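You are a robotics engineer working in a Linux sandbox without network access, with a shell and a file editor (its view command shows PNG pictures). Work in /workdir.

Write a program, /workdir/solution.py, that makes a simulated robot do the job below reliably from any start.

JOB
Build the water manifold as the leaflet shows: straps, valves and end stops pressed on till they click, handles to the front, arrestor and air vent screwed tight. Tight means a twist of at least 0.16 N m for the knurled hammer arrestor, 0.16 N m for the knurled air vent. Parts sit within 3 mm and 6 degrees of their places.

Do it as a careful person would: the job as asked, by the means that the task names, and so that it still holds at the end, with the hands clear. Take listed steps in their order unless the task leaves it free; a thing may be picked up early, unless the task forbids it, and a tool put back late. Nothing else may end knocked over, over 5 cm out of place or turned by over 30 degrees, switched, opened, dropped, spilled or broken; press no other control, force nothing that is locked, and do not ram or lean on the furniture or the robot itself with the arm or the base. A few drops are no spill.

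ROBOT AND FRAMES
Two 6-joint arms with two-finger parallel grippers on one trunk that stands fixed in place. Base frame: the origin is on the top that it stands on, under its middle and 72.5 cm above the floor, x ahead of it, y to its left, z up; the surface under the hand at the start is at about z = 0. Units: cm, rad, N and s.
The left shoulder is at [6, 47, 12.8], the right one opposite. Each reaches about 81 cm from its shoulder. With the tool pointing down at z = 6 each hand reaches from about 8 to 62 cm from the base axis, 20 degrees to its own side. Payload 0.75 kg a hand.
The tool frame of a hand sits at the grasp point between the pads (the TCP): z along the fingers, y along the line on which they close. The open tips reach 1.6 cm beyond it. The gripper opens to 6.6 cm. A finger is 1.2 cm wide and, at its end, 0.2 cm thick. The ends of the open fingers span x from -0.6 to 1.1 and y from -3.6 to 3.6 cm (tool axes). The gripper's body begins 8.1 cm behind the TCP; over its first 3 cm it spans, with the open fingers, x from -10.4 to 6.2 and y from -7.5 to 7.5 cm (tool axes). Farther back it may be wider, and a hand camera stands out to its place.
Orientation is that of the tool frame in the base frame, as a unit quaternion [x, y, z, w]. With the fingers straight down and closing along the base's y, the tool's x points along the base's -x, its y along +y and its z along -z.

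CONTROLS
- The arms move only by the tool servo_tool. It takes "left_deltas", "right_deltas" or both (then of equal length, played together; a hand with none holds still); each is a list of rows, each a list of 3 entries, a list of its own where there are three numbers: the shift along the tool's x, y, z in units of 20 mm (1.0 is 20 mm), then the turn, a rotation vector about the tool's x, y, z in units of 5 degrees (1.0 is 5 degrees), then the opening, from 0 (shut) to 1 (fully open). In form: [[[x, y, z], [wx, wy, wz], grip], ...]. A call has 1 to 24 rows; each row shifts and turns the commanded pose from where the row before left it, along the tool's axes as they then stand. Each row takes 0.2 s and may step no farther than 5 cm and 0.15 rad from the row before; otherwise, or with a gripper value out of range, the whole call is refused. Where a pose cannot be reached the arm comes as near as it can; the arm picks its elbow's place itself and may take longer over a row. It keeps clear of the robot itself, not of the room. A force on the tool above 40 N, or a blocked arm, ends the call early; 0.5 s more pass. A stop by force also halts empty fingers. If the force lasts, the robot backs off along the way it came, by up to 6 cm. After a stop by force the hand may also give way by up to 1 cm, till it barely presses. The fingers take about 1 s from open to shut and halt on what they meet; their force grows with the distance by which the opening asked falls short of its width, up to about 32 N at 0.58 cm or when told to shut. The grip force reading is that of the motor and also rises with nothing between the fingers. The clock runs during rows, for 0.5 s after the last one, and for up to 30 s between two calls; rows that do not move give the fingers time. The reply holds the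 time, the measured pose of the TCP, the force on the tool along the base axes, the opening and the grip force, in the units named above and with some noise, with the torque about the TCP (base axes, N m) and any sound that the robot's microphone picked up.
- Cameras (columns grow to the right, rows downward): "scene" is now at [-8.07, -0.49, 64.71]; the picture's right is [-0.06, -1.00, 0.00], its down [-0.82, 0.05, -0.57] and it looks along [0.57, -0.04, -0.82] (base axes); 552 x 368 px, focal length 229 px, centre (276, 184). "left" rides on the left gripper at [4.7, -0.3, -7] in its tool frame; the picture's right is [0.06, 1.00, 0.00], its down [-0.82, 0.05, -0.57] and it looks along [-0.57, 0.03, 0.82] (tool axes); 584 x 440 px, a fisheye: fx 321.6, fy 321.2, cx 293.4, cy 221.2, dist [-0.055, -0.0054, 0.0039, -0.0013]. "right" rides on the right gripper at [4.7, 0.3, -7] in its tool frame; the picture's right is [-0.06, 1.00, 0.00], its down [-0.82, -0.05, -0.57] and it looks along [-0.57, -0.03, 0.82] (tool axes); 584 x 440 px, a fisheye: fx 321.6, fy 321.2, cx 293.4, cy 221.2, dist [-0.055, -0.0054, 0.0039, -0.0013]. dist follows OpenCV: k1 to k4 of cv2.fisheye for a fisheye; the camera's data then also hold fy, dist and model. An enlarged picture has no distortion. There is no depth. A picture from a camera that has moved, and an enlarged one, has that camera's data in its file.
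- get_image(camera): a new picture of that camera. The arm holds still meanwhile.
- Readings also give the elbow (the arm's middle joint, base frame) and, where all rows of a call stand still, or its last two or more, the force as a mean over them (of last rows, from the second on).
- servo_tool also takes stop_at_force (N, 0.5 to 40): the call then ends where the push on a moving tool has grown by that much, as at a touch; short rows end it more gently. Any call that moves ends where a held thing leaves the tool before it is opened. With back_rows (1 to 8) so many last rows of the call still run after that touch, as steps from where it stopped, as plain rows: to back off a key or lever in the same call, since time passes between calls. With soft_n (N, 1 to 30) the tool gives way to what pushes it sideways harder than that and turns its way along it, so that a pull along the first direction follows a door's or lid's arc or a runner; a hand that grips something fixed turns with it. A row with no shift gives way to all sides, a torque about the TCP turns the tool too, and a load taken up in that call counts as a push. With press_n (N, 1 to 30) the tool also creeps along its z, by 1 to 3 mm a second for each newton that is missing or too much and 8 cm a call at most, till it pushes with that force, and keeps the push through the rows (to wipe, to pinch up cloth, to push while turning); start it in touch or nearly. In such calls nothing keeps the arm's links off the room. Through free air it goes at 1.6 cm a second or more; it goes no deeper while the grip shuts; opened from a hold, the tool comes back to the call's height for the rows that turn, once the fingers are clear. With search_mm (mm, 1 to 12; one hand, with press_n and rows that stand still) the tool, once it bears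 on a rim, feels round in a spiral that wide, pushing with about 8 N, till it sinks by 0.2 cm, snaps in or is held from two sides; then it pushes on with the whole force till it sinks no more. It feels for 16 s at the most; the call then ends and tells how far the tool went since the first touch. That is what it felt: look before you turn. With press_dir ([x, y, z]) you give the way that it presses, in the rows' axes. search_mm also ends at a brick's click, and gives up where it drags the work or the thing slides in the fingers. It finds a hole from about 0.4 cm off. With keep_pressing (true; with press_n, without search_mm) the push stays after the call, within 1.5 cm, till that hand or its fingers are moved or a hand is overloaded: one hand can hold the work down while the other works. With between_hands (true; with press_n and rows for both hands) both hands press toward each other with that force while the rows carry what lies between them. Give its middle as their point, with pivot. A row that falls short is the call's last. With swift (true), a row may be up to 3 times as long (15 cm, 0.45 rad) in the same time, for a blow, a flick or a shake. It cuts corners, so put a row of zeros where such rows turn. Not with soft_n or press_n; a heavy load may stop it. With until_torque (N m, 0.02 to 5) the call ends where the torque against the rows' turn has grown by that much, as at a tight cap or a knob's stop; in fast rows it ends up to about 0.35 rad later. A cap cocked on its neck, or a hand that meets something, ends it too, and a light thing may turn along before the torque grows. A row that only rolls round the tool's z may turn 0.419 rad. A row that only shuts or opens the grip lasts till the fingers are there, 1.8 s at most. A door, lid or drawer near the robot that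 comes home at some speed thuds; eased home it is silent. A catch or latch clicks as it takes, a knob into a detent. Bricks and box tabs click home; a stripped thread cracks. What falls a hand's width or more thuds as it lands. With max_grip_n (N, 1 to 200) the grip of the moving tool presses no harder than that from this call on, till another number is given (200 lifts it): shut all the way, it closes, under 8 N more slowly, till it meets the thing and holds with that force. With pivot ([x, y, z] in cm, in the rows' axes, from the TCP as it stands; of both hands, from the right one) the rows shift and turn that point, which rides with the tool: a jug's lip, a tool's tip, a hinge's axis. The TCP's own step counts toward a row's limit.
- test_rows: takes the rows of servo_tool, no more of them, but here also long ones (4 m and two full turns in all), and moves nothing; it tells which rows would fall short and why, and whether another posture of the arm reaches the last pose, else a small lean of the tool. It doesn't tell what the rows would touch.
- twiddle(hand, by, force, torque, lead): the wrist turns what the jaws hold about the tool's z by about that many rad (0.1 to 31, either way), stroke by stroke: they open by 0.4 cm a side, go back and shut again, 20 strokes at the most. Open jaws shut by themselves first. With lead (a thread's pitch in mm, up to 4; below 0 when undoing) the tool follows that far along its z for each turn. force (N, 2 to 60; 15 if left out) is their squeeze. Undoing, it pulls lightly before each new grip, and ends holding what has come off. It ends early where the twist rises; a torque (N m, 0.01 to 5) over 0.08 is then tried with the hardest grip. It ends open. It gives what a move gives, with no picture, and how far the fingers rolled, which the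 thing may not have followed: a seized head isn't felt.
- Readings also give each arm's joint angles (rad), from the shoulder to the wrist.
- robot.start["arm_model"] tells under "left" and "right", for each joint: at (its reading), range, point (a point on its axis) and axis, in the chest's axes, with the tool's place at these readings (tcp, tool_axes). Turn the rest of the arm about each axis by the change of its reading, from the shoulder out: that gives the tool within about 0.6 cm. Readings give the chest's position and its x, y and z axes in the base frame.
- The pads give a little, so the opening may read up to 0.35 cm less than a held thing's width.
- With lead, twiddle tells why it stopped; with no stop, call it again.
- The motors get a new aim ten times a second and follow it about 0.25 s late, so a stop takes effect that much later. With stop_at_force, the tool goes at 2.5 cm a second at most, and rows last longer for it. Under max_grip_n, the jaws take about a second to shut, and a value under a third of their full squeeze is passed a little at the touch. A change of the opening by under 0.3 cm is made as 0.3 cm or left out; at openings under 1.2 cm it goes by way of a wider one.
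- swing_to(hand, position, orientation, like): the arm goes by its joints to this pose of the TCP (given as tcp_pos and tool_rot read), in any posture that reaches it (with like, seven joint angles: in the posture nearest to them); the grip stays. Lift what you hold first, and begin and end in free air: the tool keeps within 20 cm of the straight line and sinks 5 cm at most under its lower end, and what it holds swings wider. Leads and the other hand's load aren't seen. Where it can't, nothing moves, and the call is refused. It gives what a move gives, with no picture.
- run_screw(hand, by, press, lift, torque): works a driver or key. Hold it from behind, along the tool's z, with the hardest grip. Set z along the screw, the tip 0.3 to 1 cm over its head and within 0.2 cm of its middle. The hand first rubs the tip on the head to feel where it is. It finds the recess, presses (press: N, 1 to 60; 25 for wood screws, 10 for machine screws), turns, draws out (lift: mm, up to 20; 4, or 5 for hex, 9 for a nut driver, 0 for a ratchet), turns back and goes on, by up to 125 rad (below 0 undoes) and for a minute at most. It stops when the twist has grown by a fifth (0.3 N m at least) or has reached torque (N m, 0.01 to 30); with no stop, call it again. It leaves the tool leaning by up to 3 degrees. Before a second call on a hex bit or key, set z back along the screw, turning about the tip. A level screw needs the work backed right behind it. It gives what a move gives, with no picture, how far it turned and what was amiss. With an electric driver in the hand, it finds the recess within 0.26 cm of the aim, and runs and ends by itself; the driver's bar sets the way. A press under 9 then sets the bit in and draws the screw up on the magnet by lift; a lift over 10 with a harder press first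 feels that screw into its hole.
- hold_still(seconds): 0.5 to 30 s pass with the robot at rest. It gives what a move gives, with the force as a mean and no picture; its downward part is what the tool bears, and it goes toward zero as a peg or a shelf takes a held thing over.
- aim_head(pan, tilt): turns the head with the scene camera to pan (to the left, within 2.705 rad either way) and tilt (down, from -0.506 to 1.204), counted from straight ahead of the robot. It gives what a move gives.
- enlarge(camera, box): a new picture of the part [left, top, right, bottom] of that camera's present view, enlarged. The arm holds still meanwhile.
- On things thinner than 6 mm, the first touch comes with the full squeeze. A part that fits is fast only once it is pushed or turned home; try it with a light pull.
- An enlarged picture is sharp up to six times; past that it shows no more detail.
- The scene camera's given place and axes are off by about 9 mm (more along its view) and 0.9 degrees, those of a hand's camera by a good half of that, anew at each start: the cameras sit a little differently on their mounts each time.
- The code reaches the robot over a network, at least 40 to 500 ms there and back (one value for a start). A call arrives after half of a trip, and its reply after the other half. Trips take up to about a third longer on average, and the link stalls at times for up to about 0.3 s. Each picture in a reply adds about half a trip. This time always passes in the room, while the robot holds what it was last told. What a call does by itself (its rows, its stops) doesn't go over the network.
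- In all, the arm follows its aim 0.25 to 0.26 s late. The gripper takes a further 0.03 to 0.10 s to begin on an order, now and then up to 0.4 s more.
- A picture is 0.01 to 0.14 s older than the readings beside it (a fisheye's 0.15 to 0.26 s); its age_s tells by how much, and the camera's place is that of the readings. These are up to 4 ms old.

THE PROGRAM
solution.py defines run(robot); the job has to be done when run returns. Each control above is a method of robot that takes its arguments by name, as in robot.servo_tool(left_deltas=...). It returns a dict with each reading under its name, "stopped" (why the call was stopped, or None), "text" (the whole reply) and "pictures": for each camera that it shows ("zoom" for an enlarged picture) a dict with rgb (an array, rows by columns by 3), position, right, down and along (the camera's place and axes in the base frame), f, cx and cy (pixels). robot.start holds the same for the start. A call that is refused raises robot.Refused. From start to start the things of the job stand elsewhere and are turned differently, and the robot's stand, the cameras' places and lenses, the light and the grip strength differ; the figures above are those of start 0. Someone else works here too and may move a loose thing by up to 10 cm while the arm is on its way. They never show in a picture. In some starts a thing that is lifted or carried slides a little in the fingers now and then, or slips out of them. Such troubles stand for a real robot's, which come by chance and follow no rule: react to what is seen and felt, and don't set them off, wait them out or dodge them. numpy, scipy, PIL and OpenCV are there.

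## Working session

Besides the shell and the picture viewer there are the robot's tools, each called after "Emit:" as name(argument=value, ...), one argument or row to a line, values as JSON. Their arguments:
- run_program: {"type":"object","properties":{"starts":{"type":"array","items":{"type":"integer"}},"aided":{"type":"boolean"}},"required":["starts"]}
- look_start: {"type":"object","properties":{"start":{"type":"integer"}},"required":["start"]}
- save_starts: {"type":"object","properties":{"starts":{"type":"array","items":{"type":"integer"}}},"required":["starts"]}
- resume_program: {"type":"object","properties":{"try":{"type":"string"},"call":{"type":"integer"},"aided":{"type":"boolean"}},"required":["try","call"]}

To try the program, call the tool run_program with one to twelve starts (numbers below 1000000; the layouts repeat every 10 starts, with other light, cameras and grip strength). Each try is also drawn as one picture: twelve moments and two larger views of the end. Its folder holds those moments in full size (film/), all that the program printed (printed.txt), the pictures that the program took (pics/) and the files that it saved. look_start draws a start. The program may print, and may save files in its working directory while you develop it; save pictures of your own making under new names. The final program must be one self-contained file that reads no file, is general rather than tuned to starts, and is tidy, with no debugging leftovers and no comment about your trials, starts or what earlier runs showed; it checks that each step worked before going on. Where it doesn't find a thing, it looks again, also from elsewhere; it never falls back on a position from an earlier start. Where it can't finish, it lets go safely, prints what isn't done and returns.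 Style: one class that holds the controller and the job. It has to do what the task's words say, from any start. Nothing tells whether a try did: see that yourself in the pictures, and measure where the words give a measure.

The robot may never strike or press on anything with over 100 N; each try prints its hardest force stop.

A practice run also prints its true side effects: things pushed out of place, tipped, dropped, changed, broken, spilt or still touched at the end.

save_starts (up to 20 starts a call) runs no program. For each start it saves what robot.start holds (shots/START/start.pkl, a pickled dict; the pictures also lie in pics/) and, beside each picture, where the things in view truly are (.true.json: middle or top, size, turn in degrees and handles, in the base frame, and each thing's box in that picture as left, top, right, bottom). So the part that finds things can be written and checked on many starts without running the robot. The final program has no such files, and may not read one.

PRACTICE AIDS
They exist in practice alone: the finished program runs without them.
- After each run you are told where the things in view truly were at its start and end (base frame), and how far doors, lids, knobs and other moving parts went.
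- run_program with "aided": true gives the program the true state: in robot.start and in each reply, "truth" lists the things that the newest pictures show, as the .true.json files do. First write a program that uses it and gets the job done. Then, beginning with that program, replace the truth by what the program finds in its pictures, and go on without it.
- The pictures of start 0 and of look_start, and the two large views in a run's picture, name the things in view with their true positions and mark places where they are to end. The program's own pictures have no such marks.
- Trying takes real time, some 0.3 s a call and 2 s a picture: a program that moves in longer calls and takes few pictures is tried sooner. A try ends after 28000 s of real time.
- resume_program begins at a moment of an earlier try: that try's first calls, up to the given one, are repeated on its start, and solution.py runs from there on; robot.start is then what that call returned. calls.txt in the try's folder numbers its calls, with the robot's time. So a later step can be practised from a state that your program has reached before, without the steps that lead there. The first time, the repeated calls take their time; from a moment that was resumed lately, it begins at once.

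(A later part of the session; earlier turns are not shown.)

```bash
cd /workdir && cat src/80_job.py
```

```text
    # ------------------------------------------------------------ planning

    def trouble(self, tool):
        """How often something has gone wrong with a hand at about this pose."""
        return sum(np.linalg.norm(tool[:3, 3] - at[:3, 3]) < 7 and np.sum(tool[:3, :3] * at[:3, :3]) > 2.87
                   for at in self.mishaps)

    def grasps(self, part, starts, without=(), **limits):
        """Yields the ways in which a hand can take a part from some poses, in the order of the grasp's price."""
        how, around = Record(**{**vars(handling_of(part)), **limits}), self.obstacles(part, *without)
        options = sorted((0.12 * k + 0.3 * n + 0.8 * (depth > 0.5) + 1.5 * (hold[1] < how.holds[0][1]) + 1.5 * (gap < 1),
                          tilt, hold, depth, gap) for k, tilt in enumerate(how.tilts) for n, hold in enumerate(how.holds)
                         for depth in how.depths for gap in (1.8, 0.9))
        for (price, tilt, (point, width, count), depth, gap), start in itertools.product(options, starts):
            yaws = np.arange(count) * 2 * math.pi / count
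            if abs(start[2, 2]) < 0.5 and count > 2:
                yaws = heading(-start[2]) + np.radians([0, 180, 10, -10, 190, 170, 20, -20, 200, 160])
            for grasp in (grasp_pose(point, yaw, tilt * DEG, depth) for yaw in yaws):
                room = clearance(hand_shape(grasp, width + 0.8) + hand_shape(grasp, width + gap), part.solid.skin, -99)
                handle_hidden, trouble = 'valve' in part.name and grasp[1, 0] > 0, self.trouble(start @ grasp)
                for arm in self.arms if room > 0.15 and trouble < 3 else ():
                    cost = price + 4 * max(0.4 - room, 0) + 0.8 * handle_hidden + trouble
                    cost += awkwardness(arm.chain, start @ grasp, width + gap - 0.4, around, 3.5)
                    if cost < np.inf:
                        yield Record(price=price, cost=cost, arm=arm, part=part, start=start, grasp=grasp,
                                     point=point, width=width, gap=gap)

    def any_grasps(self, part, without=(), tilts=ANY_TILT):
        """The same for a part that only has to be carried."""
        how = handling_of(part)
        return self.grasps(part, self.ways_up(part), without, tilts=tilts, depths=(0.3, 1), holds=how.holds + how.spare)

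    def accessible(self, part):
        """Whether a hand could move a part if the other loose ones were not there."""
        return any(self.any_grasps(part, self.loose(), ANY_TILT + SHUNT_TILT))

    def plan(self, part, grasps, goals, entry, bound=np.inf):
        """The best of the grasps, with the best of the goals to take the part to; None if there is no such move."""
        best, around, known = None, self.obstacles(part), {}
        for move in itertools.takewhile(lambda move: move.price < bound, grasps):
            for goal in goals if move.cost < bound else ():
                tool = goal @ move.grasp
                key = (move.arm, *np.round(tool[:3].ravel(), 2))
                if key not in known:
                    known[key] = awkwardness(move.arm.chain, tool, move.width + 0.8, around, entry + 2)
                    known[key] += self.trouble(tool)
                if move.cost + known[key] < bound:
                    bound = move.cost + known[key]
                    best = Record(**{**vars(move), 'cost': bound}, goal=goal)
        return best

    def plan_fitting(self, part, starts, place, bound=np.inf):
        how = handling_of(part)
        return self.plan(part, self.grasps(part, starts), spun(part.solid, place, how.turns), how.entry, bound)

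    def ways_up(self, part):
        """The poses that a part may be taken to have: a lying pipe can go in with either end."""
        at = located(part)
        return [at, at @ end_for_end(part.solid)] if handling_of(part).both_ends and is_lying(part) else [at]

    def free_spots(self, part, ample=5):
        """Poses in which a part could stand on the table with room around it, the nearest first."""
        others = cKDTree(self.obstacles(part)[:, :2])
        facing, here = turned(Z, heading(located(self.board)[:3, 0])), middle_of(part)
        spots = []
        for x, y in itertools.product(range(14, 55, 3), range(-36, 37, 3)):
            at = pose((x, y, 0)) @ facing
            room = others.query(apply(at, part.solid.skin[::5])[:, :2])[0].min()
            if room > 2:
                spots.append((np.linalg.norm(at[:3, 3] - here) - 6 * min(room, ample), at))
        chosen = []
        for _, at in sorted(spots, key=lambda spot: spot[0]):
            if all(np.linalg.norm(at[:3, 3] - other[:3, 3]) > 8 for other in chosen):
                chosen.append(at)
        return chosen

    def plan_detour(self, part, place=None, shun=None):
        """A move that stands a part on a free spot of the table: one from which it can go on to a place,
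        or one far from a part to shun."""
        grasps = list(self.any_grasps(part))
        spots = [at for at in self.free_spots(part) if not shun or np.linalg.norm(at[:3, 3] - middle_of(shun)) > 16]
        for spot in spots[:12] if grasps else ():
            goals = spun(part.solid, spot, 24 if handling_of(part).slim else 2)
            while move := self.plan(part, grasps, goals, 1):
                if place is None or self.plan_fitting(part, [move.goal], place):
                    return move
                goals = [at for at in goals if at[:3, 0] @ move.goal[:3, 0] < 0.5 and handling_of(part).turns < 3]
        return None

    def plan_clearing(self, part):
        """A move that takes away a loose neighbour which may keep the hands from a part."""
        gaps = {other: np.linalg.norm(middle_of(other) - middle_of(part)) for other in self.loose() if other is not part}
        moves = (self.plan_detour(other, shun=part) for other in sorted(gaps, key=gaps.get) if gaps[other] < 15)
        return next(filter(None, moves), None)

    def plan_laying(self, part, tilts, rests, after=UPRIGHT):
        """A move that lays a part down, in one of some resting poses, where a hand can stand it up
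        (or stand it up as turned by `after`)."""
        grasps = list(self.any_grasps(part, tilts=tilts))
        for spot in self.free_spots(part, 9) if grasps else ():
            goals = [goal for rest in rests for goal in spun(part.solid, pose(spot[:3, 3]) @ rest, 12)
                     if any(move.cost < move.price + 0.9
                            for move in self.grasps(part, [goal @ after], tilts=(55, -50), depths=(1,)))]
            if move := self.plan(part, grasps, goals, 1):
                return move
        return None

    def plan_shunt(self, part):
        """A move that lays a part which is not upright where it can be stood up."""
        if is_upright(part):
            return None
        same = pose(-middle_of(part) * (1, 1, 0)) @ located(part)
        return self.plan_laying(part, SHUNT_TILT, [same if is_lying(part) else KINDS[part.name].rests[1][0]])

    def plan_stroke(self, part):
        """A long run of grasps through which a hand can turn a part clockwise, as upright as it can."""
        how, around = handling_of(part), self.obstacles(part)
        point, width, _ = how.holds[0]
        for tilt in how.tilts:
            grasps, runs = [grasp_pose(point, -k * TWIST_STEP, tilt * DEG, 0) for k in range(45)], []
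            for arm in self.arms:
                def possible(grasp):
                    tool = located(part) @ grasp
                    return (awkwardness(arm.chain, tool, width + 1, around, 0) < np.inf and
                            abs(inverse(arm.chain, tool)[5]) < 2.8)

                runs += [(list(run), arm) for fine, run in itertools.groupby(grasps, possible) if fine]
            run, arm = max(runs, key=lambda item: len(item[0]), default=([], None))
            if len(run) > 7:
                return Record(arm=arm, part=part, grasp=run[0], run=run[:-2], width=width, gap=1.4)
        raise Setback(f'there is no room to turn the {part.name}')

    def best_turn(self, arm, places, lift):
        """Of some places for its load, the one that a hand reaches best; or None."""
        around = self.obstacles(arm.load)
        for margin in (0.15, -0.07):
            costs = [awkwardness(arm.chain, at @ inv(arm.load.local), arm.width + 0.8, around, lift, margin)
                     for at in places]
            if min(costs) < np.inf:
                return places[np.argmin(costs)]
        return None

    # ------------------------------------------------------------ handling

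    def grasp(self, move):
        """Brings the hand to a part and shuts it on it."""
        arm, part = move.arm, move.part
        needed = [other for other in (part.parent, part) if other and not rides_on(other, self.board)] or [self.board]
        arm.grip, arm.span = min(move.width + move.gap, OPEN), move.width
        self.travel(arm, located(part) @ move.grasp @ pose(-Z * 5))
        self.look(arm, *needed)
        if self.sight_handle(arm, part):
            self.travel(arm, located(part) @ move.grasp @ pose(-Z * 5))
        self.glide(arm, located(part) @ move.grasp)
        self.look(arm, *needed, enough=0.3)
        self.shut_on(arm, part, move.grasp)

    def shut_on(self, arm, part, grasp):
        self.settle(arm, located(part) @ grasp, 0.12)
        self.set_grip(arm, 0)
        if not -0.5 < arm.width - arm.span < 0.25:
            if not any(seat.fast and seat.part is part for seat in self.seats):
                self.refute(part)
            raise Setback(f'the grip missed the {part.name}')

    def pick(self, move):
        arm, part = move.arm, move.part
        if not np.allclose(move.start, located(part), atol=0.5):
            attach(self.belief, part, None, move.start, ON_TABLE * 0.3)
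        try:
            self.grasp(move)
        except Setback:
            self.forget(part)
            raise
        tool, arm.origin = located(arm), located(part)
        held = inv(tool) @ located(part)
        centred = pose(-Y * apply(held, move.point)[1]) @ held
        attach(self.belief, part, arm, tool @ centred, (0.1, 0.05, 0.1, 0.012, 0.02, 0.02), tool)
        arm.load = part
        self.vacate(part)
        self.glide(arm, lifted(tool, 4))
        self.check_load(arm)
        self.look(arm)

    def check_load(self, arm):
        if arm.load and arm.width < arm.span - 0.7:
            name = arm.load.name
            self.refute(arm.load)
            raise Setback(f'the {name} has left the fingers')

    def lower(self, arm, place, entry, *needed):
        """Brings the load straight over a place, which may ride on a part, and down to its entry."""
        part = arm.load

        def tool_at(height):
            return lifted(place(), height) @ inv(part.local)

        self.travel(arm, tool_at(entry + 3))
        self.check_load(arm)
        self.look(arm, *needed)
        self.glide(arm, tool_at(entry + 0.7))
        self.look(arm, *needed)
        foot = part.solid.bounds[::2] * (1, 1, 0)
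        self.settle(arm, tool_at(entry + 0.45), 0.14 if 'bar' in part.name else 0.09, apply(part.local, foot))
        for height in np.arange(entry + 0.1, 0.2 if 'bar' in part.name else entry - 0.1, -0.3):
            self.follow(arm, [inverse(arm.chain, tool_at(height))])

    def height_over(self, arm, place):
        return (located(arm) @ arm.load.local)[2, 3] - place[2, 3]

    def release(self, arm):
        self.anchor(arm)
        self.set_grip(arm, max(arm.width, arm.span) + 1)

    def let_go(self, arm):
        self.release(arm)
        self.glide(arm, located(arm) @ pose(-Z * 5))

    def put_down(self, arm, *wished):
        """Sets the load on the table: where wished, or else on a free spot, or else where it was taken from."""
        part = arm.load
        spots = (spun(part.solid, spot, 24 if handling_of(part).slim else 2) for spot in self.free_spots(part))
        options = (self.best_turn(arm, places, 3) for places in itertools.chain([wished] * len(wished), spots))
        place = next((at for at in options if at is not None), wished[0] if wished else arm.origin)
        self.lower(arm, lambda: place, 0.3)
        self.press(arm, 3, [arm.command] * 6)
        self.check_load(arm)
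        attach(self.belief, part, None, pose((located(part) - place)[:3, 3] * (1, 1, 0)) @ place, ON_TABLE * 0.3)
        arm.load = None
        self.let_go(arm)
        self.look(arm, part)

    def carry(self, move, what):
        if move is None:
            raise Setback(f'no hand can get at the {what}')
        self.pick(move)
        self.put_down(move.arm, move.goal)

    # ------------------------------------------------------------ fitting the parts

    def loose(self):
        seated = [seat.part for seat in self.seats]
        return [part for part in self.parts if part not in seated and part.name.split()[-1] in HANDLING]

    def fetch(self, seat):
        """Takes a part for a seat into a hand. One that cannot go straight there is first set down elsewhere."""
        for _ in range(5):
            parts, move = [part for part in self.loose() if part.name == seat.name], None
            if not parts:
                raise Setback(f'no {seat.name} is to be seen')
            for part in parts:
                bound = move.cost if move else np.inf
                move = self.plan_fitting(part, self.ways_up(part), place_of(seat), bound) or move
            if move:
                self.pick(move)
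                return move.arm
            detours = itertools.chain((self.plan_detour(part, place_of(seat)) for part in parts),
                                      map(self.plan_shunt, parts), map(self.plan_clearing, parts))
            self.carry(next(filter(None, detours), None), seat.name)
        raise Setback(f'no hand can take the {seat.name} to its place')

    def turn_over(self, part):
        """A valve looks the same either way up but clicks only one way. Lays it down, to be stood on its other end."""
        swap = end_for_end(part.solid)
        if part.parent:
            self.carry(self.plan_detour(part), part.name)
        if not is_lying(part):
            move = self.plan_laying(part, (55, -50, 70, -45, 45), [ON_SIDE, ON_SIDE @ swap], swap)
            self.carry(move or self.plan_laying(part, (55, -50, 70, -45, 45), [ON_HANDLE], swap), part.name)
        attach(self.belief, part, None, located(part) @ swap, ON_TABLE * 0.3)
        part.misses = 0

    def engage(self, arm, seat):
        """Sets the load onto its seat with a light push."""
        part, how, base = arm.load, handling_of(seat), seat.base.part
        for attempt in range(3):
            place = self.best_turn(arm, spun(part.solid, place_of(seat), how.turns), how.entry + 2)
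            if place is None:
                break
            local = inv(located(base)) @ place
            self.lower(arm, lambda: located(base) @ local, how.entry, self.board)
            self.clicked = False
            self.press(arm, min(how.forces[0], 10), [arm.command] * 8, **({'search_mm': 4} if attempt else {}))
            self.check_load(arm)
            if self.height_over(arm, place_of(seat)) < (0.3 if 'bar' in part.name else how.entry - 0.35):
                seat.part, seat.at, arm.load = part, local, None
                attach(self.belief, part, base, lifted(place_of(seat), 0.55 * how.screwed), (0.03,) * 3 + (0.003,) * 3)
                return
            self.anchor(arm)
            self.glide(arm, lifted(located(arm), 3))
        self.put_down(arm)
        raise Setback(f'the {part.name} did not go on')

    def press_home(self, arm, seat):
        """Presses a part down, harder and harder until it clicks."""
        how = handling_of(seat)
        self.anchor(arm)
        for force in how.forces:
            if not self.clicked:
                self.push(arm, force)
        seat.fast = self.clicked and how.clicks
        seat.part.misses = 0 if seat.fast else seat.part.misses + ('valve' in seat.name)

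    def screw_home(self, seat):
        """Runs a part down its thread stroke by stroke, following it with a light push, and tightens it.
        Returns the arm."""
        part, move = seat.part, self.plan_stroke(seat.part)
        arm = move.arm
        self.grasp(move)
        for _ in range(int(32 / TWIST_STEP / len(move.run)) + 1):
            way = [inverse(arm.chain, located(part) @ grasp) for grasp in move.run]
            commands = self.steering(arm, way[:1] + way)[0]
            self.send(arm, commands[:2])
            stopped = self.press(arm, 4, commands[2:], until_torque=0.2)
            if np.linalg.norm((inv(located(part)) @ located(arm))[:2, 3]) > 0.6:
                raise Setback(f'the fingers have slid off the {part.name}')
            steps = np.linalg.norm(way - true_angles(arm, arm.q), axis=1).argmin()
            part.local = lifted(part.local, -np.clip((part.local - seat.at)[2, 3], 0, 0.029 * TWIST_STEP * steps))
            seat.fast = (stopped or arm.twist > 0.2) and self.tighten(arm)
            if seat.fast:
                break
            self.release(arm)
            self.follow(arm, way[steps::-1])
            loosen(self.belief, part, (0.02, 0.02, 0.1, 0, 0, 0))
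            self.look(arm, self.board)
            self.shut_on(arm, part, move.grasp)
        return arm

    def tighten(self, arm):
        """Turns on in small steps until the wrist bears the full twist; its own friction adds about 0.08 N m."""
        for _ in range(10):
            if arm.q[5] > 2.9 or self.send(arm, [arm.command @ turned(self.downward(arm), 0.07)] * 3):
                break
            if arm.twist > TIGHT + 0.08:
                return True
        return arm.twist > TIGHT

    def misfit(self, seat):
        """How far any corner of a part is from where it belongs."""
        corners = seat.part.solid.bounds
        return np.linalg.norm(apply(located(seat.part), corners) - apply(place_of(seat), corners), axis=1).max()

    def take_again(self, seat):
        """Grips a part that sits on its seat and turns it the way that it should stand. Returns the arm."""
        part = seat.part
        move = self.plan(part, self.grasps(part, [located(part)]), [place_of(seat)], 0)
        if move is None:
            raise Setback(f'no hand can get at the {seat.name}')
        self.grasp(move)
        self.clicked = seat.fast
        upright = lifted(place_of(seat), (located(part) - place_of(seat))[2, 3])
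        self.settle(move.arm, upright @ move.grasp, 0.06, apply(inv(move.grasp), part.solid.bounds))
        part.local = inv(located(part.parent)) @ upright
        return move.arm

    def fill(self, seat):
        """Fits a part into a seat, or takes it up where an earlier attempt ended, and checks it."""
        for part in [part for part in self.parts if part.misses > 1]:
            self.turn_over(part)
        arm = None
        if seat.part is None:
            arm = next((arm for arm in self.arms if arm.load), None) or self.fetch(seat)
            self.engage(arm, seat)
        if handling_of(seat).screwed:
            if arm:
                self.let_go(arm)
            arm = self.screw_home(seat)
        else:
            arm = arm or self.take_again(seat)
            self.press_home(arm, seat)
        self.let_go(arm)
        self.check_seat(arm, seat)
        seat.done = True

    def check_seat(self, arm, seat):
        part, how = seat.part, handling_of(seat)
        size = np.ptp(part.solid.bounds, axis=0).max()
        loosen(self.belief, part, (0.06, 0.06, 0.3, 0.1 / size, 0.3 / size, 0.07 * ('valve' in part.name)), located(part))
        self.look(arm, self.board)
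        if part.seen > 12 and part.fit < 0.35 and not seat.fast:
            self.refute(part)
            raise Setback(f'the {seat.name} has not stayed in its place')
        if not seat.fast and (how.clicks or how.screwed or self.misfit(seat) > 0.28):
            if 'bar' in seat.name:
                self.vacate(part)
                loosen(self.belief, part, (0.3, 0.3, 0.4, 0.05, 0.03, 0.02), located(part))
            raise Setback(f'the {seat.name} is not home')
        self.sight_handle(arm, part)
        if 'valve' in seat.name and abs(offset(part.local, seat.at)[5]) > 3 * DEG and seat.turnings < 2:
            seat.turnings += 1
            raise Setback(f'the handle of the {seat.name} is not to the front')

    def recover(self, seat, anew):
        """Takes the hands out of the way and has a new look at everything. To begin anew, the load is set down."""
        for arm in self.arms:
            if not arm.parked:
                with contextlib.suppress(Setback):
                    self.check_load(arm)
                if arm.load or arm.grip:
                    self.anchor(arm)
                else:
                    self.release(arm)
                self.park(arm)
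        self.survey()
        for arm in self.arms:
            if arm.load and (anew or arm.load.name != seat.name or arm.load.misses):
                self.put_down(arm)
        self.confirm()
        for name in dict.fromkeys(['board', seat.name]):
            self.hunt(name)

    def attempt(self, seat):
        """Tries a step once; after a setback, only when all has been looked at anew."""
        seat.tries += 1
        try:
            if seat.tries > 1 or self.stale:
                self.recover(seat, seat.tries > 2)
            if seat is self.next_seat():
                if not self.board:
                    raise Setback('the board is not to be seen')
                self.fill(seat)
        except Setback as setback:
            print(f'{seat.name}: {setback}')
            self.mishaps += [located(arm) for arm in self.arms if not arm.parked]

    def prepare(self):
        for arm in self.arms:
            self.anchor(arm)
            self.park(arm)
        self.call('aim_head', pan=0, tilt=1.05)
        self.survey()
        for arm in self.arms:
            self.calibrate(arm)
        self.confirm()
        for name in self.missing():
            if name != 'leaflet':
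                self.hunt(name)

    def wind_up(self):
        for arm in self.arms:
            try:
                self.anchor(arm)
                if arm.load:
                    self.put_down(arm)
                elif not arm.grip:
                    self.set_grip(arm, arm.width + 1)
                self.park(arm)
            except Setback as setback:
                print(f'{arm.side} hand: {setback}')

    def build(self):
        try:
            self.prepare()
        except Setback as setback:
            print(f'looking around: {setback}')
        while (seat := self.next_seat()) and seat.tries < 10:
            self.attempt(seat)
        self.wind_up()
        undone = [seat.name for seat in self.seats if not seat.done]
        print('Not done: ' + ', '.join(undone) if undone else 'The manifold is built.')


def run(robot):
    ManifoldBuilder(robot).build()
```

```bash
cd /workdir && cat src/20_parts.py src/50_belief.py src/60_control.py
```

```text
# ---------------------------------------------------------------- the parts
# A part's frame lies in the middle of its foot; on the board, x runs to the right and y to the back.

PORT_PITCH, BAR_ROW, POST_X = 5.4, 4.2, 14.85
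UPRIGHT = pose()
HOLES = [pose((x, y, 0.4)) for y in (-5, 0, 5) for x in (-2.5, 2.5)]


def board_solid():
    pieces = [block(WOOD, (-18, 18), (-8.48, 8.48), (0, 1.8)),
              block(BLUE, (-4.48, 4.48), (6.48, 8.15), (1.75, 1.81)),
              block(RED, (-4.48, 4.48), (-6.48, -8.15), (1.75, 1.81))]
    for side in (1, -1):
        xs, x = (side * 13.45, side * 16.6), side * POST_X
        pieces += [block(STEEL, xs, ys, (2.78, 4)) for ys in ((-6.6, -5.6), (-2.8, 2.8), (5.6, 6.6))]
        pieces += [block(STEEL, xs, (-6.6, 6.6), (1.8, 2.78)),
                   block(STEEL, (side * 16.1, side * 16.6), (-6.6, 6.6), (2.78, 4)),
                   block(STEEL, (x - 1.12, x + 1.12), (-1.12, 1.12), (4, 5.4)),
                   block(STEEL, (x - 0.52, x + 0.52), (-0.52, 0.52), (5.4, 6.7))]
    return solid(*pieces)


def bar_solid(colour):
    stubs = [lathe(COPPER, [(2.5, 0.77), (4.62, 0.77), (4.72, 0.67)], X * PORT_PITCH * k) for k in (-2, -1, 0, 1)]
    return solid(block(colour, (-16, 16), (-1.28, 1.28), (0, 2.5)), *stubs,
                 lathe(BRASS, [(2.5, 0.77), (3.83, 0.77), (3.93, 0.67)], X * PORT_PITCH * 2))


def valve_solid(colour):
    return solid(lathe(WHITE, [(0, 1.27), (0.3, 1.27)]), lathe(BRASS, [(0.3, 1.34), (5.9, 1.34)]),
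                 lathe(WHITE, [(5.9, 1.27), (6.2, 1.27)]), lathe(BORE, [(-0.005, 0.8), (6.205, 0.8)]),
                 lathe(BRASS, [(1.2, 0.49), (1.96, 0.49)], Z * 3.1, -Y),
                 block(colour, (-0.57, 0.57), (-1.96, -2.635), (1.55, 4.65)))


def pipe_solid(colour):
    return solid(lathe(colour, [(0, 0.77), (9, 0.77)]), lathe(BORE, [(-0.005, 0.575), (9.005, 0.575)]))


def lying(height, radius, slope=0.0, roll=0.0):
    """The pose of a round part that lies along x with its middle over the origin."""
    return pose(Z * radius) @ turned(Y, math.pi / 2 + slope) @ turned(Z, roll) @ pose(-Z * height / 2)


def end_for_end(shape):
    """The turn that swaps the ends of a valve or a pipe, which then looks the same."""
    return pose(Z * np.sum(shape.bounds[:2, 2])) @ turned(Y, math.pi)


def kind(shape, colours, *rests):
    """rests: the ways in which it can rest on a table, each with the range of headings worth trying."""
    return Record(solid=shape, colours=np.atleast_1d(colours), rests=[(at, span * DEG) for at, span in rests])


ON_SIDE, ON_HANDLE = lying(6.2, 1.35, 0, 163 * DEG), lying(6.2, 2.635, 0, 90 * DEG)
KINDS = {
    'board': kind(board_solid(), WOOD, (UPRIGHT, 360)),
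    'leaflet': kind(solid(block(PAPER, (-21, 21), (0, 0.3), (0.2, 25.9), ((-21, 21), (14.85, 15.15)))),
                    PAPER, (turned(Z, -105 * DEG), 30)),
    'rack': kind(solid(block(WOOD, (-4.7, 4.7), (-7.2, 7.2), (0, 2.97))), WOOD, (UPRIGHT, 180)),
    'strap': kind(solid(*[block(BLACK, (s * 0.55, s * 6.37), (-1.19, 1.19), (0, 1.37)) for s in (1, -1)],
                        *[block(BLACK, (-0.55, 0.55), (s * 0.55, s * 1.19), (0, 1.37)) for s in (1, -1)]),
                  BLACK, (UPRIGHT, 180)),
    'end stop': kind(solid(lathe(WHITE, [(0, 1.27), (0.3, 1.27)]),
                           lathe(BRASS, [(0.3, 1.33), (2.66, 1.33), (2.97, 1.03)])),
                     BRASS, (UPRIGHT, 0), (lying(2.97, 1.35), 360), (pose(Z * 2.97) @ turned(Y, math.pi), 0)),
    'vent': kind(solid(lathe(BRASS, [(0, 1.59), (1.93, 1.59)]),
                       lathe(STEEL, [(1.93, 1.59), (2.4, 1.78), (5.72, 1.78), (6.22, 1.375)]),
                       lathe(RED, [(6.22, 0.485), (7.15, 0.485)])),
                 [BRASS, RED], (UPRIGHT, 0), (lying(7.15, 1.8), 360)),
    'arrestor': kind(solid(lathe(BRASS, [(0, 1.595), (1.77, 1.595)]),
                           lathe(COPPER, [(1.77, 1.33), (9.53, 1.33), (10.03, 1.2), (10.43, 0.85), (10.68, 0.28)])),
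                     COPPER, (UPRIGHT, 0), (lying(10.7, 1.5, 2 * DEG), 360))}
for name, colour in (('blue', BLUE), ('red', RED)):
    KINDS[f'{name} bar'] = kind(bar_solid(colour), colour, (UPRIGHT, 360), *[
        (pose(Z * 1.28) @ turned(X, side * math.pi / 2) @ pose(-Z * 1.25), 360) for side in (1, -1)])
    KINDS[f'{name} valve'] = kind(valve_solid(colour), BRASS, (UPRIGHT, 360), (ON_SIDE, 360), (ON_HANDLE, 180))
    KINDS[f'{name} pipe'] = kind(pipe_solid(colour), colour, (lying(9, 0.8), 180), (UPRIGHT, 0))


# ---------------------------------------------------------------- what is believed about the scene
# Parts, cameras and hands form a tree of bodies. One covariance matrix covers the errors of all
# their poses and of the arms' readings, and every picture updates them together.

ARM_OFFSET, ARM_SLACK, ARM_FLEX, ARM_STAND = slice(0, 6), slice(6, 12), slice(12, 18), slice(18, 21)
SLACK = np.array([2, 2.5, 3, 4, 4, 4]) * 1e-3
ARM_DOUBT = np.r_[0.028, 0.028, 0.028, 0.07, 0.04, 0.04, SLACK, 1e-4, 0.015, 0.015, 0.015, 0.015, 1e-4, [0.15] * 3]


def add_body(belief, doubt, **fields):
    size = len(belief.cov)
    belief.cov = np.pad(belief.cov, (0, len(doubt)))
    belief.cov[size:, size:] = np.diag(np.square(doubt))
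    belief.bodies.append(Record(**{'parent': None, 'chain': None, **fields}, slot=slice(size, size + len(doubt))))
    return belief.bodies[-1]


def located(body):
    if body.chain:
        return forward(body.chain, true_angles(body, body.q))[0]
    return body.local if body.parent is None else located(body.parent) @ body.local


def middle_of(body):
    return apply(located(body), body.solid.bounds.mean(0))


def rides_on(body, other):
    return body is other or body.parent is not None and rides_on(body.parent, other)


def leverage(chain, q):
    """How much the hand's weight loads each joint, about 1 at a middle reach."""
    return jacobian(chain, q, apply(forward(chain, q)[0], -10 * Z))[2] / -30


def true_angles(arm, q):
    return q + arm.error[ARM_OFFSET] + arm.error[ARM_SLACK] + arm.error[ARM_FLEX] * leverage(arm.chain, q)


def angles_as_read(arm, q):
    guess = 2 * q - true_angles(arm, q)
    return guess + q - true_angles(arm, guess)


def sensitivity(belief, body):
    """How a body moves, as a twist about the origin, with each entry of the state."""
    out = np.zeros((6, len(belief.cov))) if body.parent is None else sensitivity(belief, body.parent)
    if body.chain:
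        rates = jacobian(body.chain, true_angles(body, body.q), np.zeros(3))
        out[:, body.slot] = np.c_[rates, rates, rates * leverage(body.chain, body.q), np.eye(6, 3)]
    elif body.slot.stop > body.slot.start:
        out[:, body.slot] = adjoint(located(body))
    return out


def correct(belief, change):
    for body in belief.bodies:
        mine = change[body.slot]
        if body.chain:
            body.error = body.error + mine
            body.chain = Record(**{**vars(body.chain), 'shoulder': body.chain.shoulder + mine[ARM_STAND],
                                   'zero': body.error[ARM_OFFSET]})
        elif mine.any():
            body.local = body.local @ pose(mine[:3], exp_rot(mine[3:]))


def loosen(belief, body, doubt, frame=None):
    """Adds doubt about a body's pose: three shifts and three turns in a frame, or else about its middle."""
    at = located(body)
    rates = adjoint(inv(at) @ (pose(middle_of(body)) if frame is None else frame))
    belief.cov[body.slot, body.slot] += rates @ np.diag(np.square(doubt)) @ rates.T


def attach(belief, body, parent, at, doubt, frame=None):
    """Starts afresh with a body at a pose, riding on a parent (None: on the table)."""
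    body.parent, body.local = parent, at if parent is None else inv(located(parent)) @ at
    belief.cov[body.slot], belief.cov[:, body.slot] = 0, 0
    loosen(belief, body, doubt, frame)


def memo(belief):
    """A copy of all that matching a picture may change."""
    return belief.cov.copy(), [(body, dict(vars(body))) for body in belief.bodies]


def recall(belief, saved):
    belief.cov = saved[0].copy()
    for body, fields in saved[1]:
        vars(body).update(fields)


def arm_moved(belief, arm, q):
    """Takes in new joint readings; what was learnt about the joints' slack fades with the way gone."""
    keep = math.exp(-np.linalg.norm(q - arm.q) / 0.8)
    slack = np.arange(arm.slot.start, arm.slot.stop)[ARM_SLACK]
    arm.q = q
    arm.error[ARM_SLACK] *= keep
    belief.cov[slack] *= keep
    belief.cov[:, slack] *= keep
    belief.cov[slack, slack] += (1 - keep ** 2) * SLACK ** 2


def edge_model(belief, view, camera, shown, others, wanted):
    """The edges of the wanted bodies in a view, and how many pixels they move with each entry of the state."""
    view.pose = located(camera)
    world = compose([(body.solid, located(body)) for body in shown] + others)
    edges = visible_edges(view, world, [k for k, body in enumerate(shown) if body in wanted])
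    gradient = edge_gradient(view, edges)
    twists = np.c_[gradient, np.cross(edges.point, gradient)]
    edges.rates = np.zeros((len(twists), len(belief.cov)))
    of_camera = sensitivity(belief, camera)
    for k in np.unique(edges.owner):
        edges.rates[edges.owner == k] = twists[edges.owner == k] @ (sensitivity(belief, shown[k]) - of_camera)
    return edges


def posterior(cov, rates, weight, target):
    """The change of state, and the gain matrix, that best brings rates @ change to the target."""
    used = np.flatnonzero(np.abs(rates).max(0, initial=0) > 1e-6)
    rates = rates[:, used]
    information = (rates.T * weight) @ rates
    gain = cov[:, used] @ np.linalg.inv(np.eye(len(used)) + information @ cov[np.ix_(used, used)])
    return gain @ (rates.T @ (weight * target)), cov - gain @ information @ cov[used]


def matched_share(across, weight, matched):
    """How well some edge points matched: midway between their share overall and in the worst direction."""
    angles = np.arange(12) * math.pi / 12
    weights = (across @ [np.cos(angles), np.sin(angles)]) ** 4 * weight[:, None]
    overall = (weight @ matched) / max(weight.sum(), 1)
    return (overall + ((matched @ weights + 3 * overall) / (weights.sum(0) + 3)).min()) / 2


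def register(belief, view, camera, shown, others, wanted, rough=(), guess=0):
    """Matches the wanted bodies to a view, starting from a guessed change of state, and corrects the belief.
    The groups of bodies in `rough` are first sought by their colours alone.
    Returns, for each shown body, how many edge points show and how well they matched."""
    total, hints = np.zeros(len(belief.cov)) + guess, []
    correct(belief, total)
    for group in rough:
        edges = edge_model(belief, view, camera, shown, others, group)
        if len(edges.point) > 10:
            doubt = np.sqrt(((edges.rates @ belief.cov) * edges.rates).sum(1))
            shift = best_shift(view, edges, int(np.clip(3.5 * np.percentile(doubt, 80), 9, 120)))
            hints.append((edges.rates, np.full(len(doubt), 0.3 / len(doubt)), edges.across @ shift + edges.rates @ total))
            change = posterior(belief.cov, *map(np.concatenate, zip(*hints)))[0]
            correct(belief, change - total)
            total = change
    reach = None
    while reach is None or reach > 4:
        edges = edge_model(belief, view, camera, shown, others, wanted)
        if not len(edges.point):
            correct(belief, -total)
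            return np.zeros((2, len(shown)))
        doubt = np.sqrt(np.maximum(((edges.rates @ belief.cov) * edges.rates).sum(1), 0))
        reach = int(np.clip(3 * np.percentile(doubt, 97), 7, 30) if reach is None else max(reach * 0.5, 4))
        place, merit = edge_candidates(view, edges, reach)
        change = total
        for blur in np.geomspace(reach / 2, max(reach / 5, 1), 5):
            blur = np.clip(1.5 * doubt, 1, blur)[:, None]
            pull, weight = soft_match(place, merit, edges.rates @ (change - total), blur)
            change, cov = posterior(belief.cov, edges.rates, weight * edges.weight / (1.5 + blur[:, 0]) ** 2,
                                    pull + edges.rates @ change)
        matched = soft_match(place, merit, edges.rates @ (change - total), 1.5)[1]
        correct(belief, change - total)
        total = change
    belief.cov = (cov + cov.T) / 2
    return np.array([(edges.weight[own].sum(), matched_share(edges.across[own], edges.weight[own], matched[own]))
                     for own in edges.owner == np.arange(len(shown))[:, None]]).T


# ---------------------------------------------------------------- the controller and the job

ON_TABLE = np.array([1, 1, 0.02, 0.004, 0.004, 0.15])
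WIDE = (100, 0, 484, 330)  # the part of a hand camera's picture that is enlarged
TIGHT = 0.3  # N m, well over what is asked
TWIST_STEP = 0.28  # rad a row in screwing
STIFFNESS = np.array([90, 240, 270, 70, 70, 70]) * 100  # N cm a radian by which each joint lags


class Setback(Exception):
    """A step did not go as planned and has to be taken anew."""


class ManifoldBuilder:
    def __init__(self, robot):
        self.robot = robot
        self.belief = Record(cov=np.zeros((0, 0)), bodies=[])
        self.parts, self.seats, self.refuted, self.mishaps = [], leaflet_seats(), [], []
        self.clicked, self.stale, self.edges = False, False, None
        self.arms = [self.new_arm(side, robot.start) for side in ('left', 'right')]
        self.fixtures = [(MAST, pose())] + [(PEDESTAL, pose(arm.chain.shoulder * (1, 1, 0))) for arm in self.arms]
        self.head = add_body(self.belief, np.zeros(6), local=pose())
        self.scene = add_body(self.belief, [0.5, 0.5, 0.9] + [0.012] * 3, name='scene', parent=self.head, local=pose(),
                              tint=None, gain=1)
        self.take_in(robot.start)

    def new_arm(self, side, start):
        chain = make_chain(start['arm_model'][side], np.array(start['chest position']))
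        q = np.array(start[f'{side}_joint angles'])[JOINTS] * chain.sign
        arm = add_body(self.belief, ARM_DOUBT, side=side, nominal=chain, chain=chain, q=q,
                       error=np.zeros(len(ARM_DOUBT)), play=np.zeros((2, 6)), grip=OPEN, command=None, parked=False,
                       load=None, span=0, origin=None)
        mount = inv(forward(chain, q)[0]) @ camera_pose(start['pictures'][side])
        arm.camera = add_body(self.belief, [0.35] * 3 + [0.006] * 3, name=side, parent=arm, local=mount,
                              tint=None, gain=1)
        arm.fingers = [add_body(self.belief, [], name='finger', parent=arm, local=pose(), solid=shape)
                       for shape in FINGERS.values()]
        return arm

    # ------------------------------------------------------------ moving

    def call(self, control, **arguments):
        try:
            reply = getattr(self.robot, control)(**arguments)
        except self.robot.Refused as refusal:
            raise Setback(f'{control} was refused: {refusal}') from refusal
        if 't' in reply:
            self.take_in(reply)
        self.listen(str(reply.get('heard')))
        return reply

    def listen(self, heard):
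        """A part snaps when it gets home and pops when it comes loose again; that one is next to the working hand."""
        if 'pop' in heard and (fast := [seat for seat in self.seats if seat.fast and handling_of(seat).clicks]):
            hands = np.array([located(arm)[:3, 3] for arm in self.arms])
            seat = min(fast, key=lambda seat: np.linalg.norm(hands - middle_of(seat.part), axis=1).min())
            seat.fast = seat.done = self.clicked = False
        self.clicked |= any(sound in heard.split('pop')[-1] for sound in ('snap', 'click'))

    def take_in(self, reading):
        for arm in self.arms:
            q = np.array(reading[f'{arm.side}_joint angles'])[JOINTS] * arm.nominal.sign
            rates = jacobian(arm.nominal, q)[:3]
            finer = reading[f'{arm.side}_tcp_pos'] - forward(arm.nominal, q)[0][:3, 3]
            arm_moved(self.belief, arm, q + rates.T @ np.linalg.solve(rates @ rates.T + 100 * np.eye(3), finer))
            arm.width = reading[f'{arm.side}_width']
            arm.twist = -forward(arm.nominal, q)[0][:3, 2] @ reading[f'{arm.side}_ft_torque']
            for finger, side in zip(arm.fingers, FINGERS):
                finger.local = pose(Y * side * arm.width / 2)

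    def lead(self, arm, q, direction):
        """How far the command must lead each joint, against weight and friction, to move it in a direction."""
        load = leverage(arm.chain, q) * (0, 1, 1, 0, 0, 0)
        friction = np.maximum(0.005 + np.abs(load) * (0, 0.006, 0.003, 0, 0, 0) + arm.play[1], 0.002)
        return arm.play[0] - 0.011 * load + direction * friction

    def anchor(self, arm):
        """Commands the hand to stay where it is, which ends a push and makes the commanded pose known again."""
        here, home = arm.q + self.lead(arm, arm.q, 0), inverse(arm.nominal, parking(arm.nominal))
        for share in (0, 0.004, 0.015, 0.04, 0.1):
            aim = here + share * (home - here)
            arm.command = forward(arm.nominal, aim)[0]
            with contextlib.suppress(Setback):
                self.call('swing_to', hand=arm.side, position=arm.command[:3, 3].tolist(),
                          orientation=Rotation.from_matrix(arm.command[:3, :3]).as_quat().tolist(),
                          like=np.insert(aim * arm.chain.sign, 2, 0).tolist())
                return
        raise Setback(f'the {arm.side} arm is stuck')

    def send(self, arm, commands, **options):
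        """Plays commanded poses as rows. Returns whether they were stopped."""
        rows = []
        for command in commands:
            step = offset(inv(arm.command) @ command, pose())
            most = 0.4 if np.abs(step[:5]).max() < 1e-9 else 0.145
            count = int(max(np.linalg.norm(step[:3]) / 4.5, np.linalg.norm(step[3:]) / most)) + 1
            for k in range(count):
                shift = exp_rot(-step[3:] * k / count) @ step[:3] / count
                rows.append([(shift / 2).round(7).tolist(), (step[3:] / count / (5 * DEG)).round(7).tolist(),
                             arm.grip / OPEN])
            arm.command = command
        arm.parked = False
        for first in range(0, len(rows), 24):
            reply = self.call('servo_tool', **{f'{arm.side}_deltas': rows[first:first + 24]}, **options)
            if reply['stopped'] or 'out of reach' in reply['text']:
                self.anchor(arm)
                return True
        return False

    def steering(self, arm, postures):
        """The commands that take the arm through true postures, allowing for the play of its joints.
        Also returns the readings to be expected at the end, and which way each joint goes last."""
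        if any(q is None for q in postures):
            raise Setback('out of reach')
        at, commands = arm.q, []
        for q in postures:
            q = angles_as_read(arm, q)
            direction = np.sign(q - at) * (np.abs(q - at) > 0.0007)
            at = np.where(direction, q, at)
            commands.append(forward(arm.nominal, at + self.lead(arm, at, direction))[0])
        return commands, at, direction

    def follow(self, arm, postures):
        """Takes the arm through true postures in free air, and learns the play of its joints from how it ends."""
        commands, expected, direction = self.steering(arm, postures)
        if self.send(arm, commands + commands[-1:]):
            raise Setback('the arm was stopped on its way')
        missed = np.clip(expected - arm.q, -0.02, 0.02) * np.abs(direction)
        arm.play += [0.65 * missed, 0.3 * missed * direction]

    def settle(self, arm, tool, within, points=(0, 0, 0)):
        """Corrects the arm until points that ride on the tool are where that pose would put them, above all sideways."""
        for attempt in range(9):
            error = (apply(located(arm), points) - apply(tool, points)) * (1, 1, 0.4)
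            if np.linalg.norm(error, axis=-1).max() < (within * (1 + attempt / 8) if attempt < 7 else 0.35):
                return
            self.follow(arm, [inverse(arm.chain, tool)])
        raise Setback('the hand does not get to its place')

    def glide(self, arm, tool):
        """Moves the hand along a straight line, as far as it reaches."""
        start = located(arm)
        way = offset(tool, start)
        postures = [inverse(arm.chain, nudged(start, way * k)) for k in np.linspace(0, 1, 5)]
        postures = list(itertools.takewhile(lambda q: q is not None, postures))
        if len(postures) < 3:
            raise Setback('out of reach')
        self.follow(arm, paced(arm.chain, postures, 1.5))

    def obstacles(self, *without):
        things = [(part.solid, located(part)) for part in self.parts if part not in without]
        return np.asfortranarray(np.concatenate([apply(at, shape.skin) for shape, at in things + self.fixtures]))

    def travel(self, arm, tool):
        """Takes the hand to a pose, as high over the things on the table as need be. The other one makes way."""
        for other in self.arms:
            if other is not arm and not other.parked and other.command is not None:
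                self.park(other)
        self.swing(arm, tool)

    def swing(self, arm, tool):
        start, goal = true_angles(arm, arm.q), inverse(arm.chain, tool)
        if goal is None:
            raise Setback('out of reach')
        points, best = self.obstacles(arm.load), (-np.inf, None)
        width = arm.width if arm.load else max(arm.width, arm.grip)
        ends = [room_at(arm.chain, q, width, points, arm.load) for q in (start, goal)]
        for height in (0, 3, 6, 10, 15, 21):
            way = paced(arm.chain, [start, raised(arm.chain, start, height), raised(arm.chain, goal, height), goal], 1.5)
            steps = np.arange(len(way))
            needed = np.minimum(1.9, np.minimum(ends[0] + 0.25 * steps, ends[1] + 0.25 * steps[::-1]) - 0.3)
            spare = min(room_at(arm.chain, q, width, points, arm.load) - need for q, need in zip(way, needed))
            best = max(best, (spare, way), key=lambda item: item[0])
            if spare >= 0:
                break
        self.follow(arm, paced(arm.chain, [start, *best[1]], 3.5))

    def park(self, arm):
        if not arm.parked:
            self.swing(arm, parking(arm.chain))
            arm.parked = True

    def set_grip(self, arm, width):
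        arm.grip = min(width, OPEN)
        self.send(arm, [arm.command] * (3 if width else 4))

    def downward(self, arm):
        """Straight down, in the axes of a tool."""
        return located(arm)[:3, :3].T @ -Z

    def press(self, arm, force, commands, **options):
        """Plays commands while the hand creeps down till it bears on something. Returns whether they were stopped.
        The commanded pose is then unknown until the arm is anchored."""
        return self.send(arm, commands, press_n=force, press_dir=self.downward(arm).tolist(), **options)

    def push(self, arm, force):
        """Commands each joint so far ahead that together their springs push straight down, and not sideways."""
        bend = -force * jacobian(arm.chain, true_angles(arm, arm.q))[2] / STIFFNESS
        goal = arm.q + bend + self.lead(arm, arm.q, np.clip(bend / 0.01, -1, 1))
        ramp = np.linspace(inverse(arm.nominal, arm.command, arm.q), goal, 6)[[1, 2, 3, 4, 5, 5, 5]]
        self.send(arm, forward(arm.nominal, ramp)[0])
```

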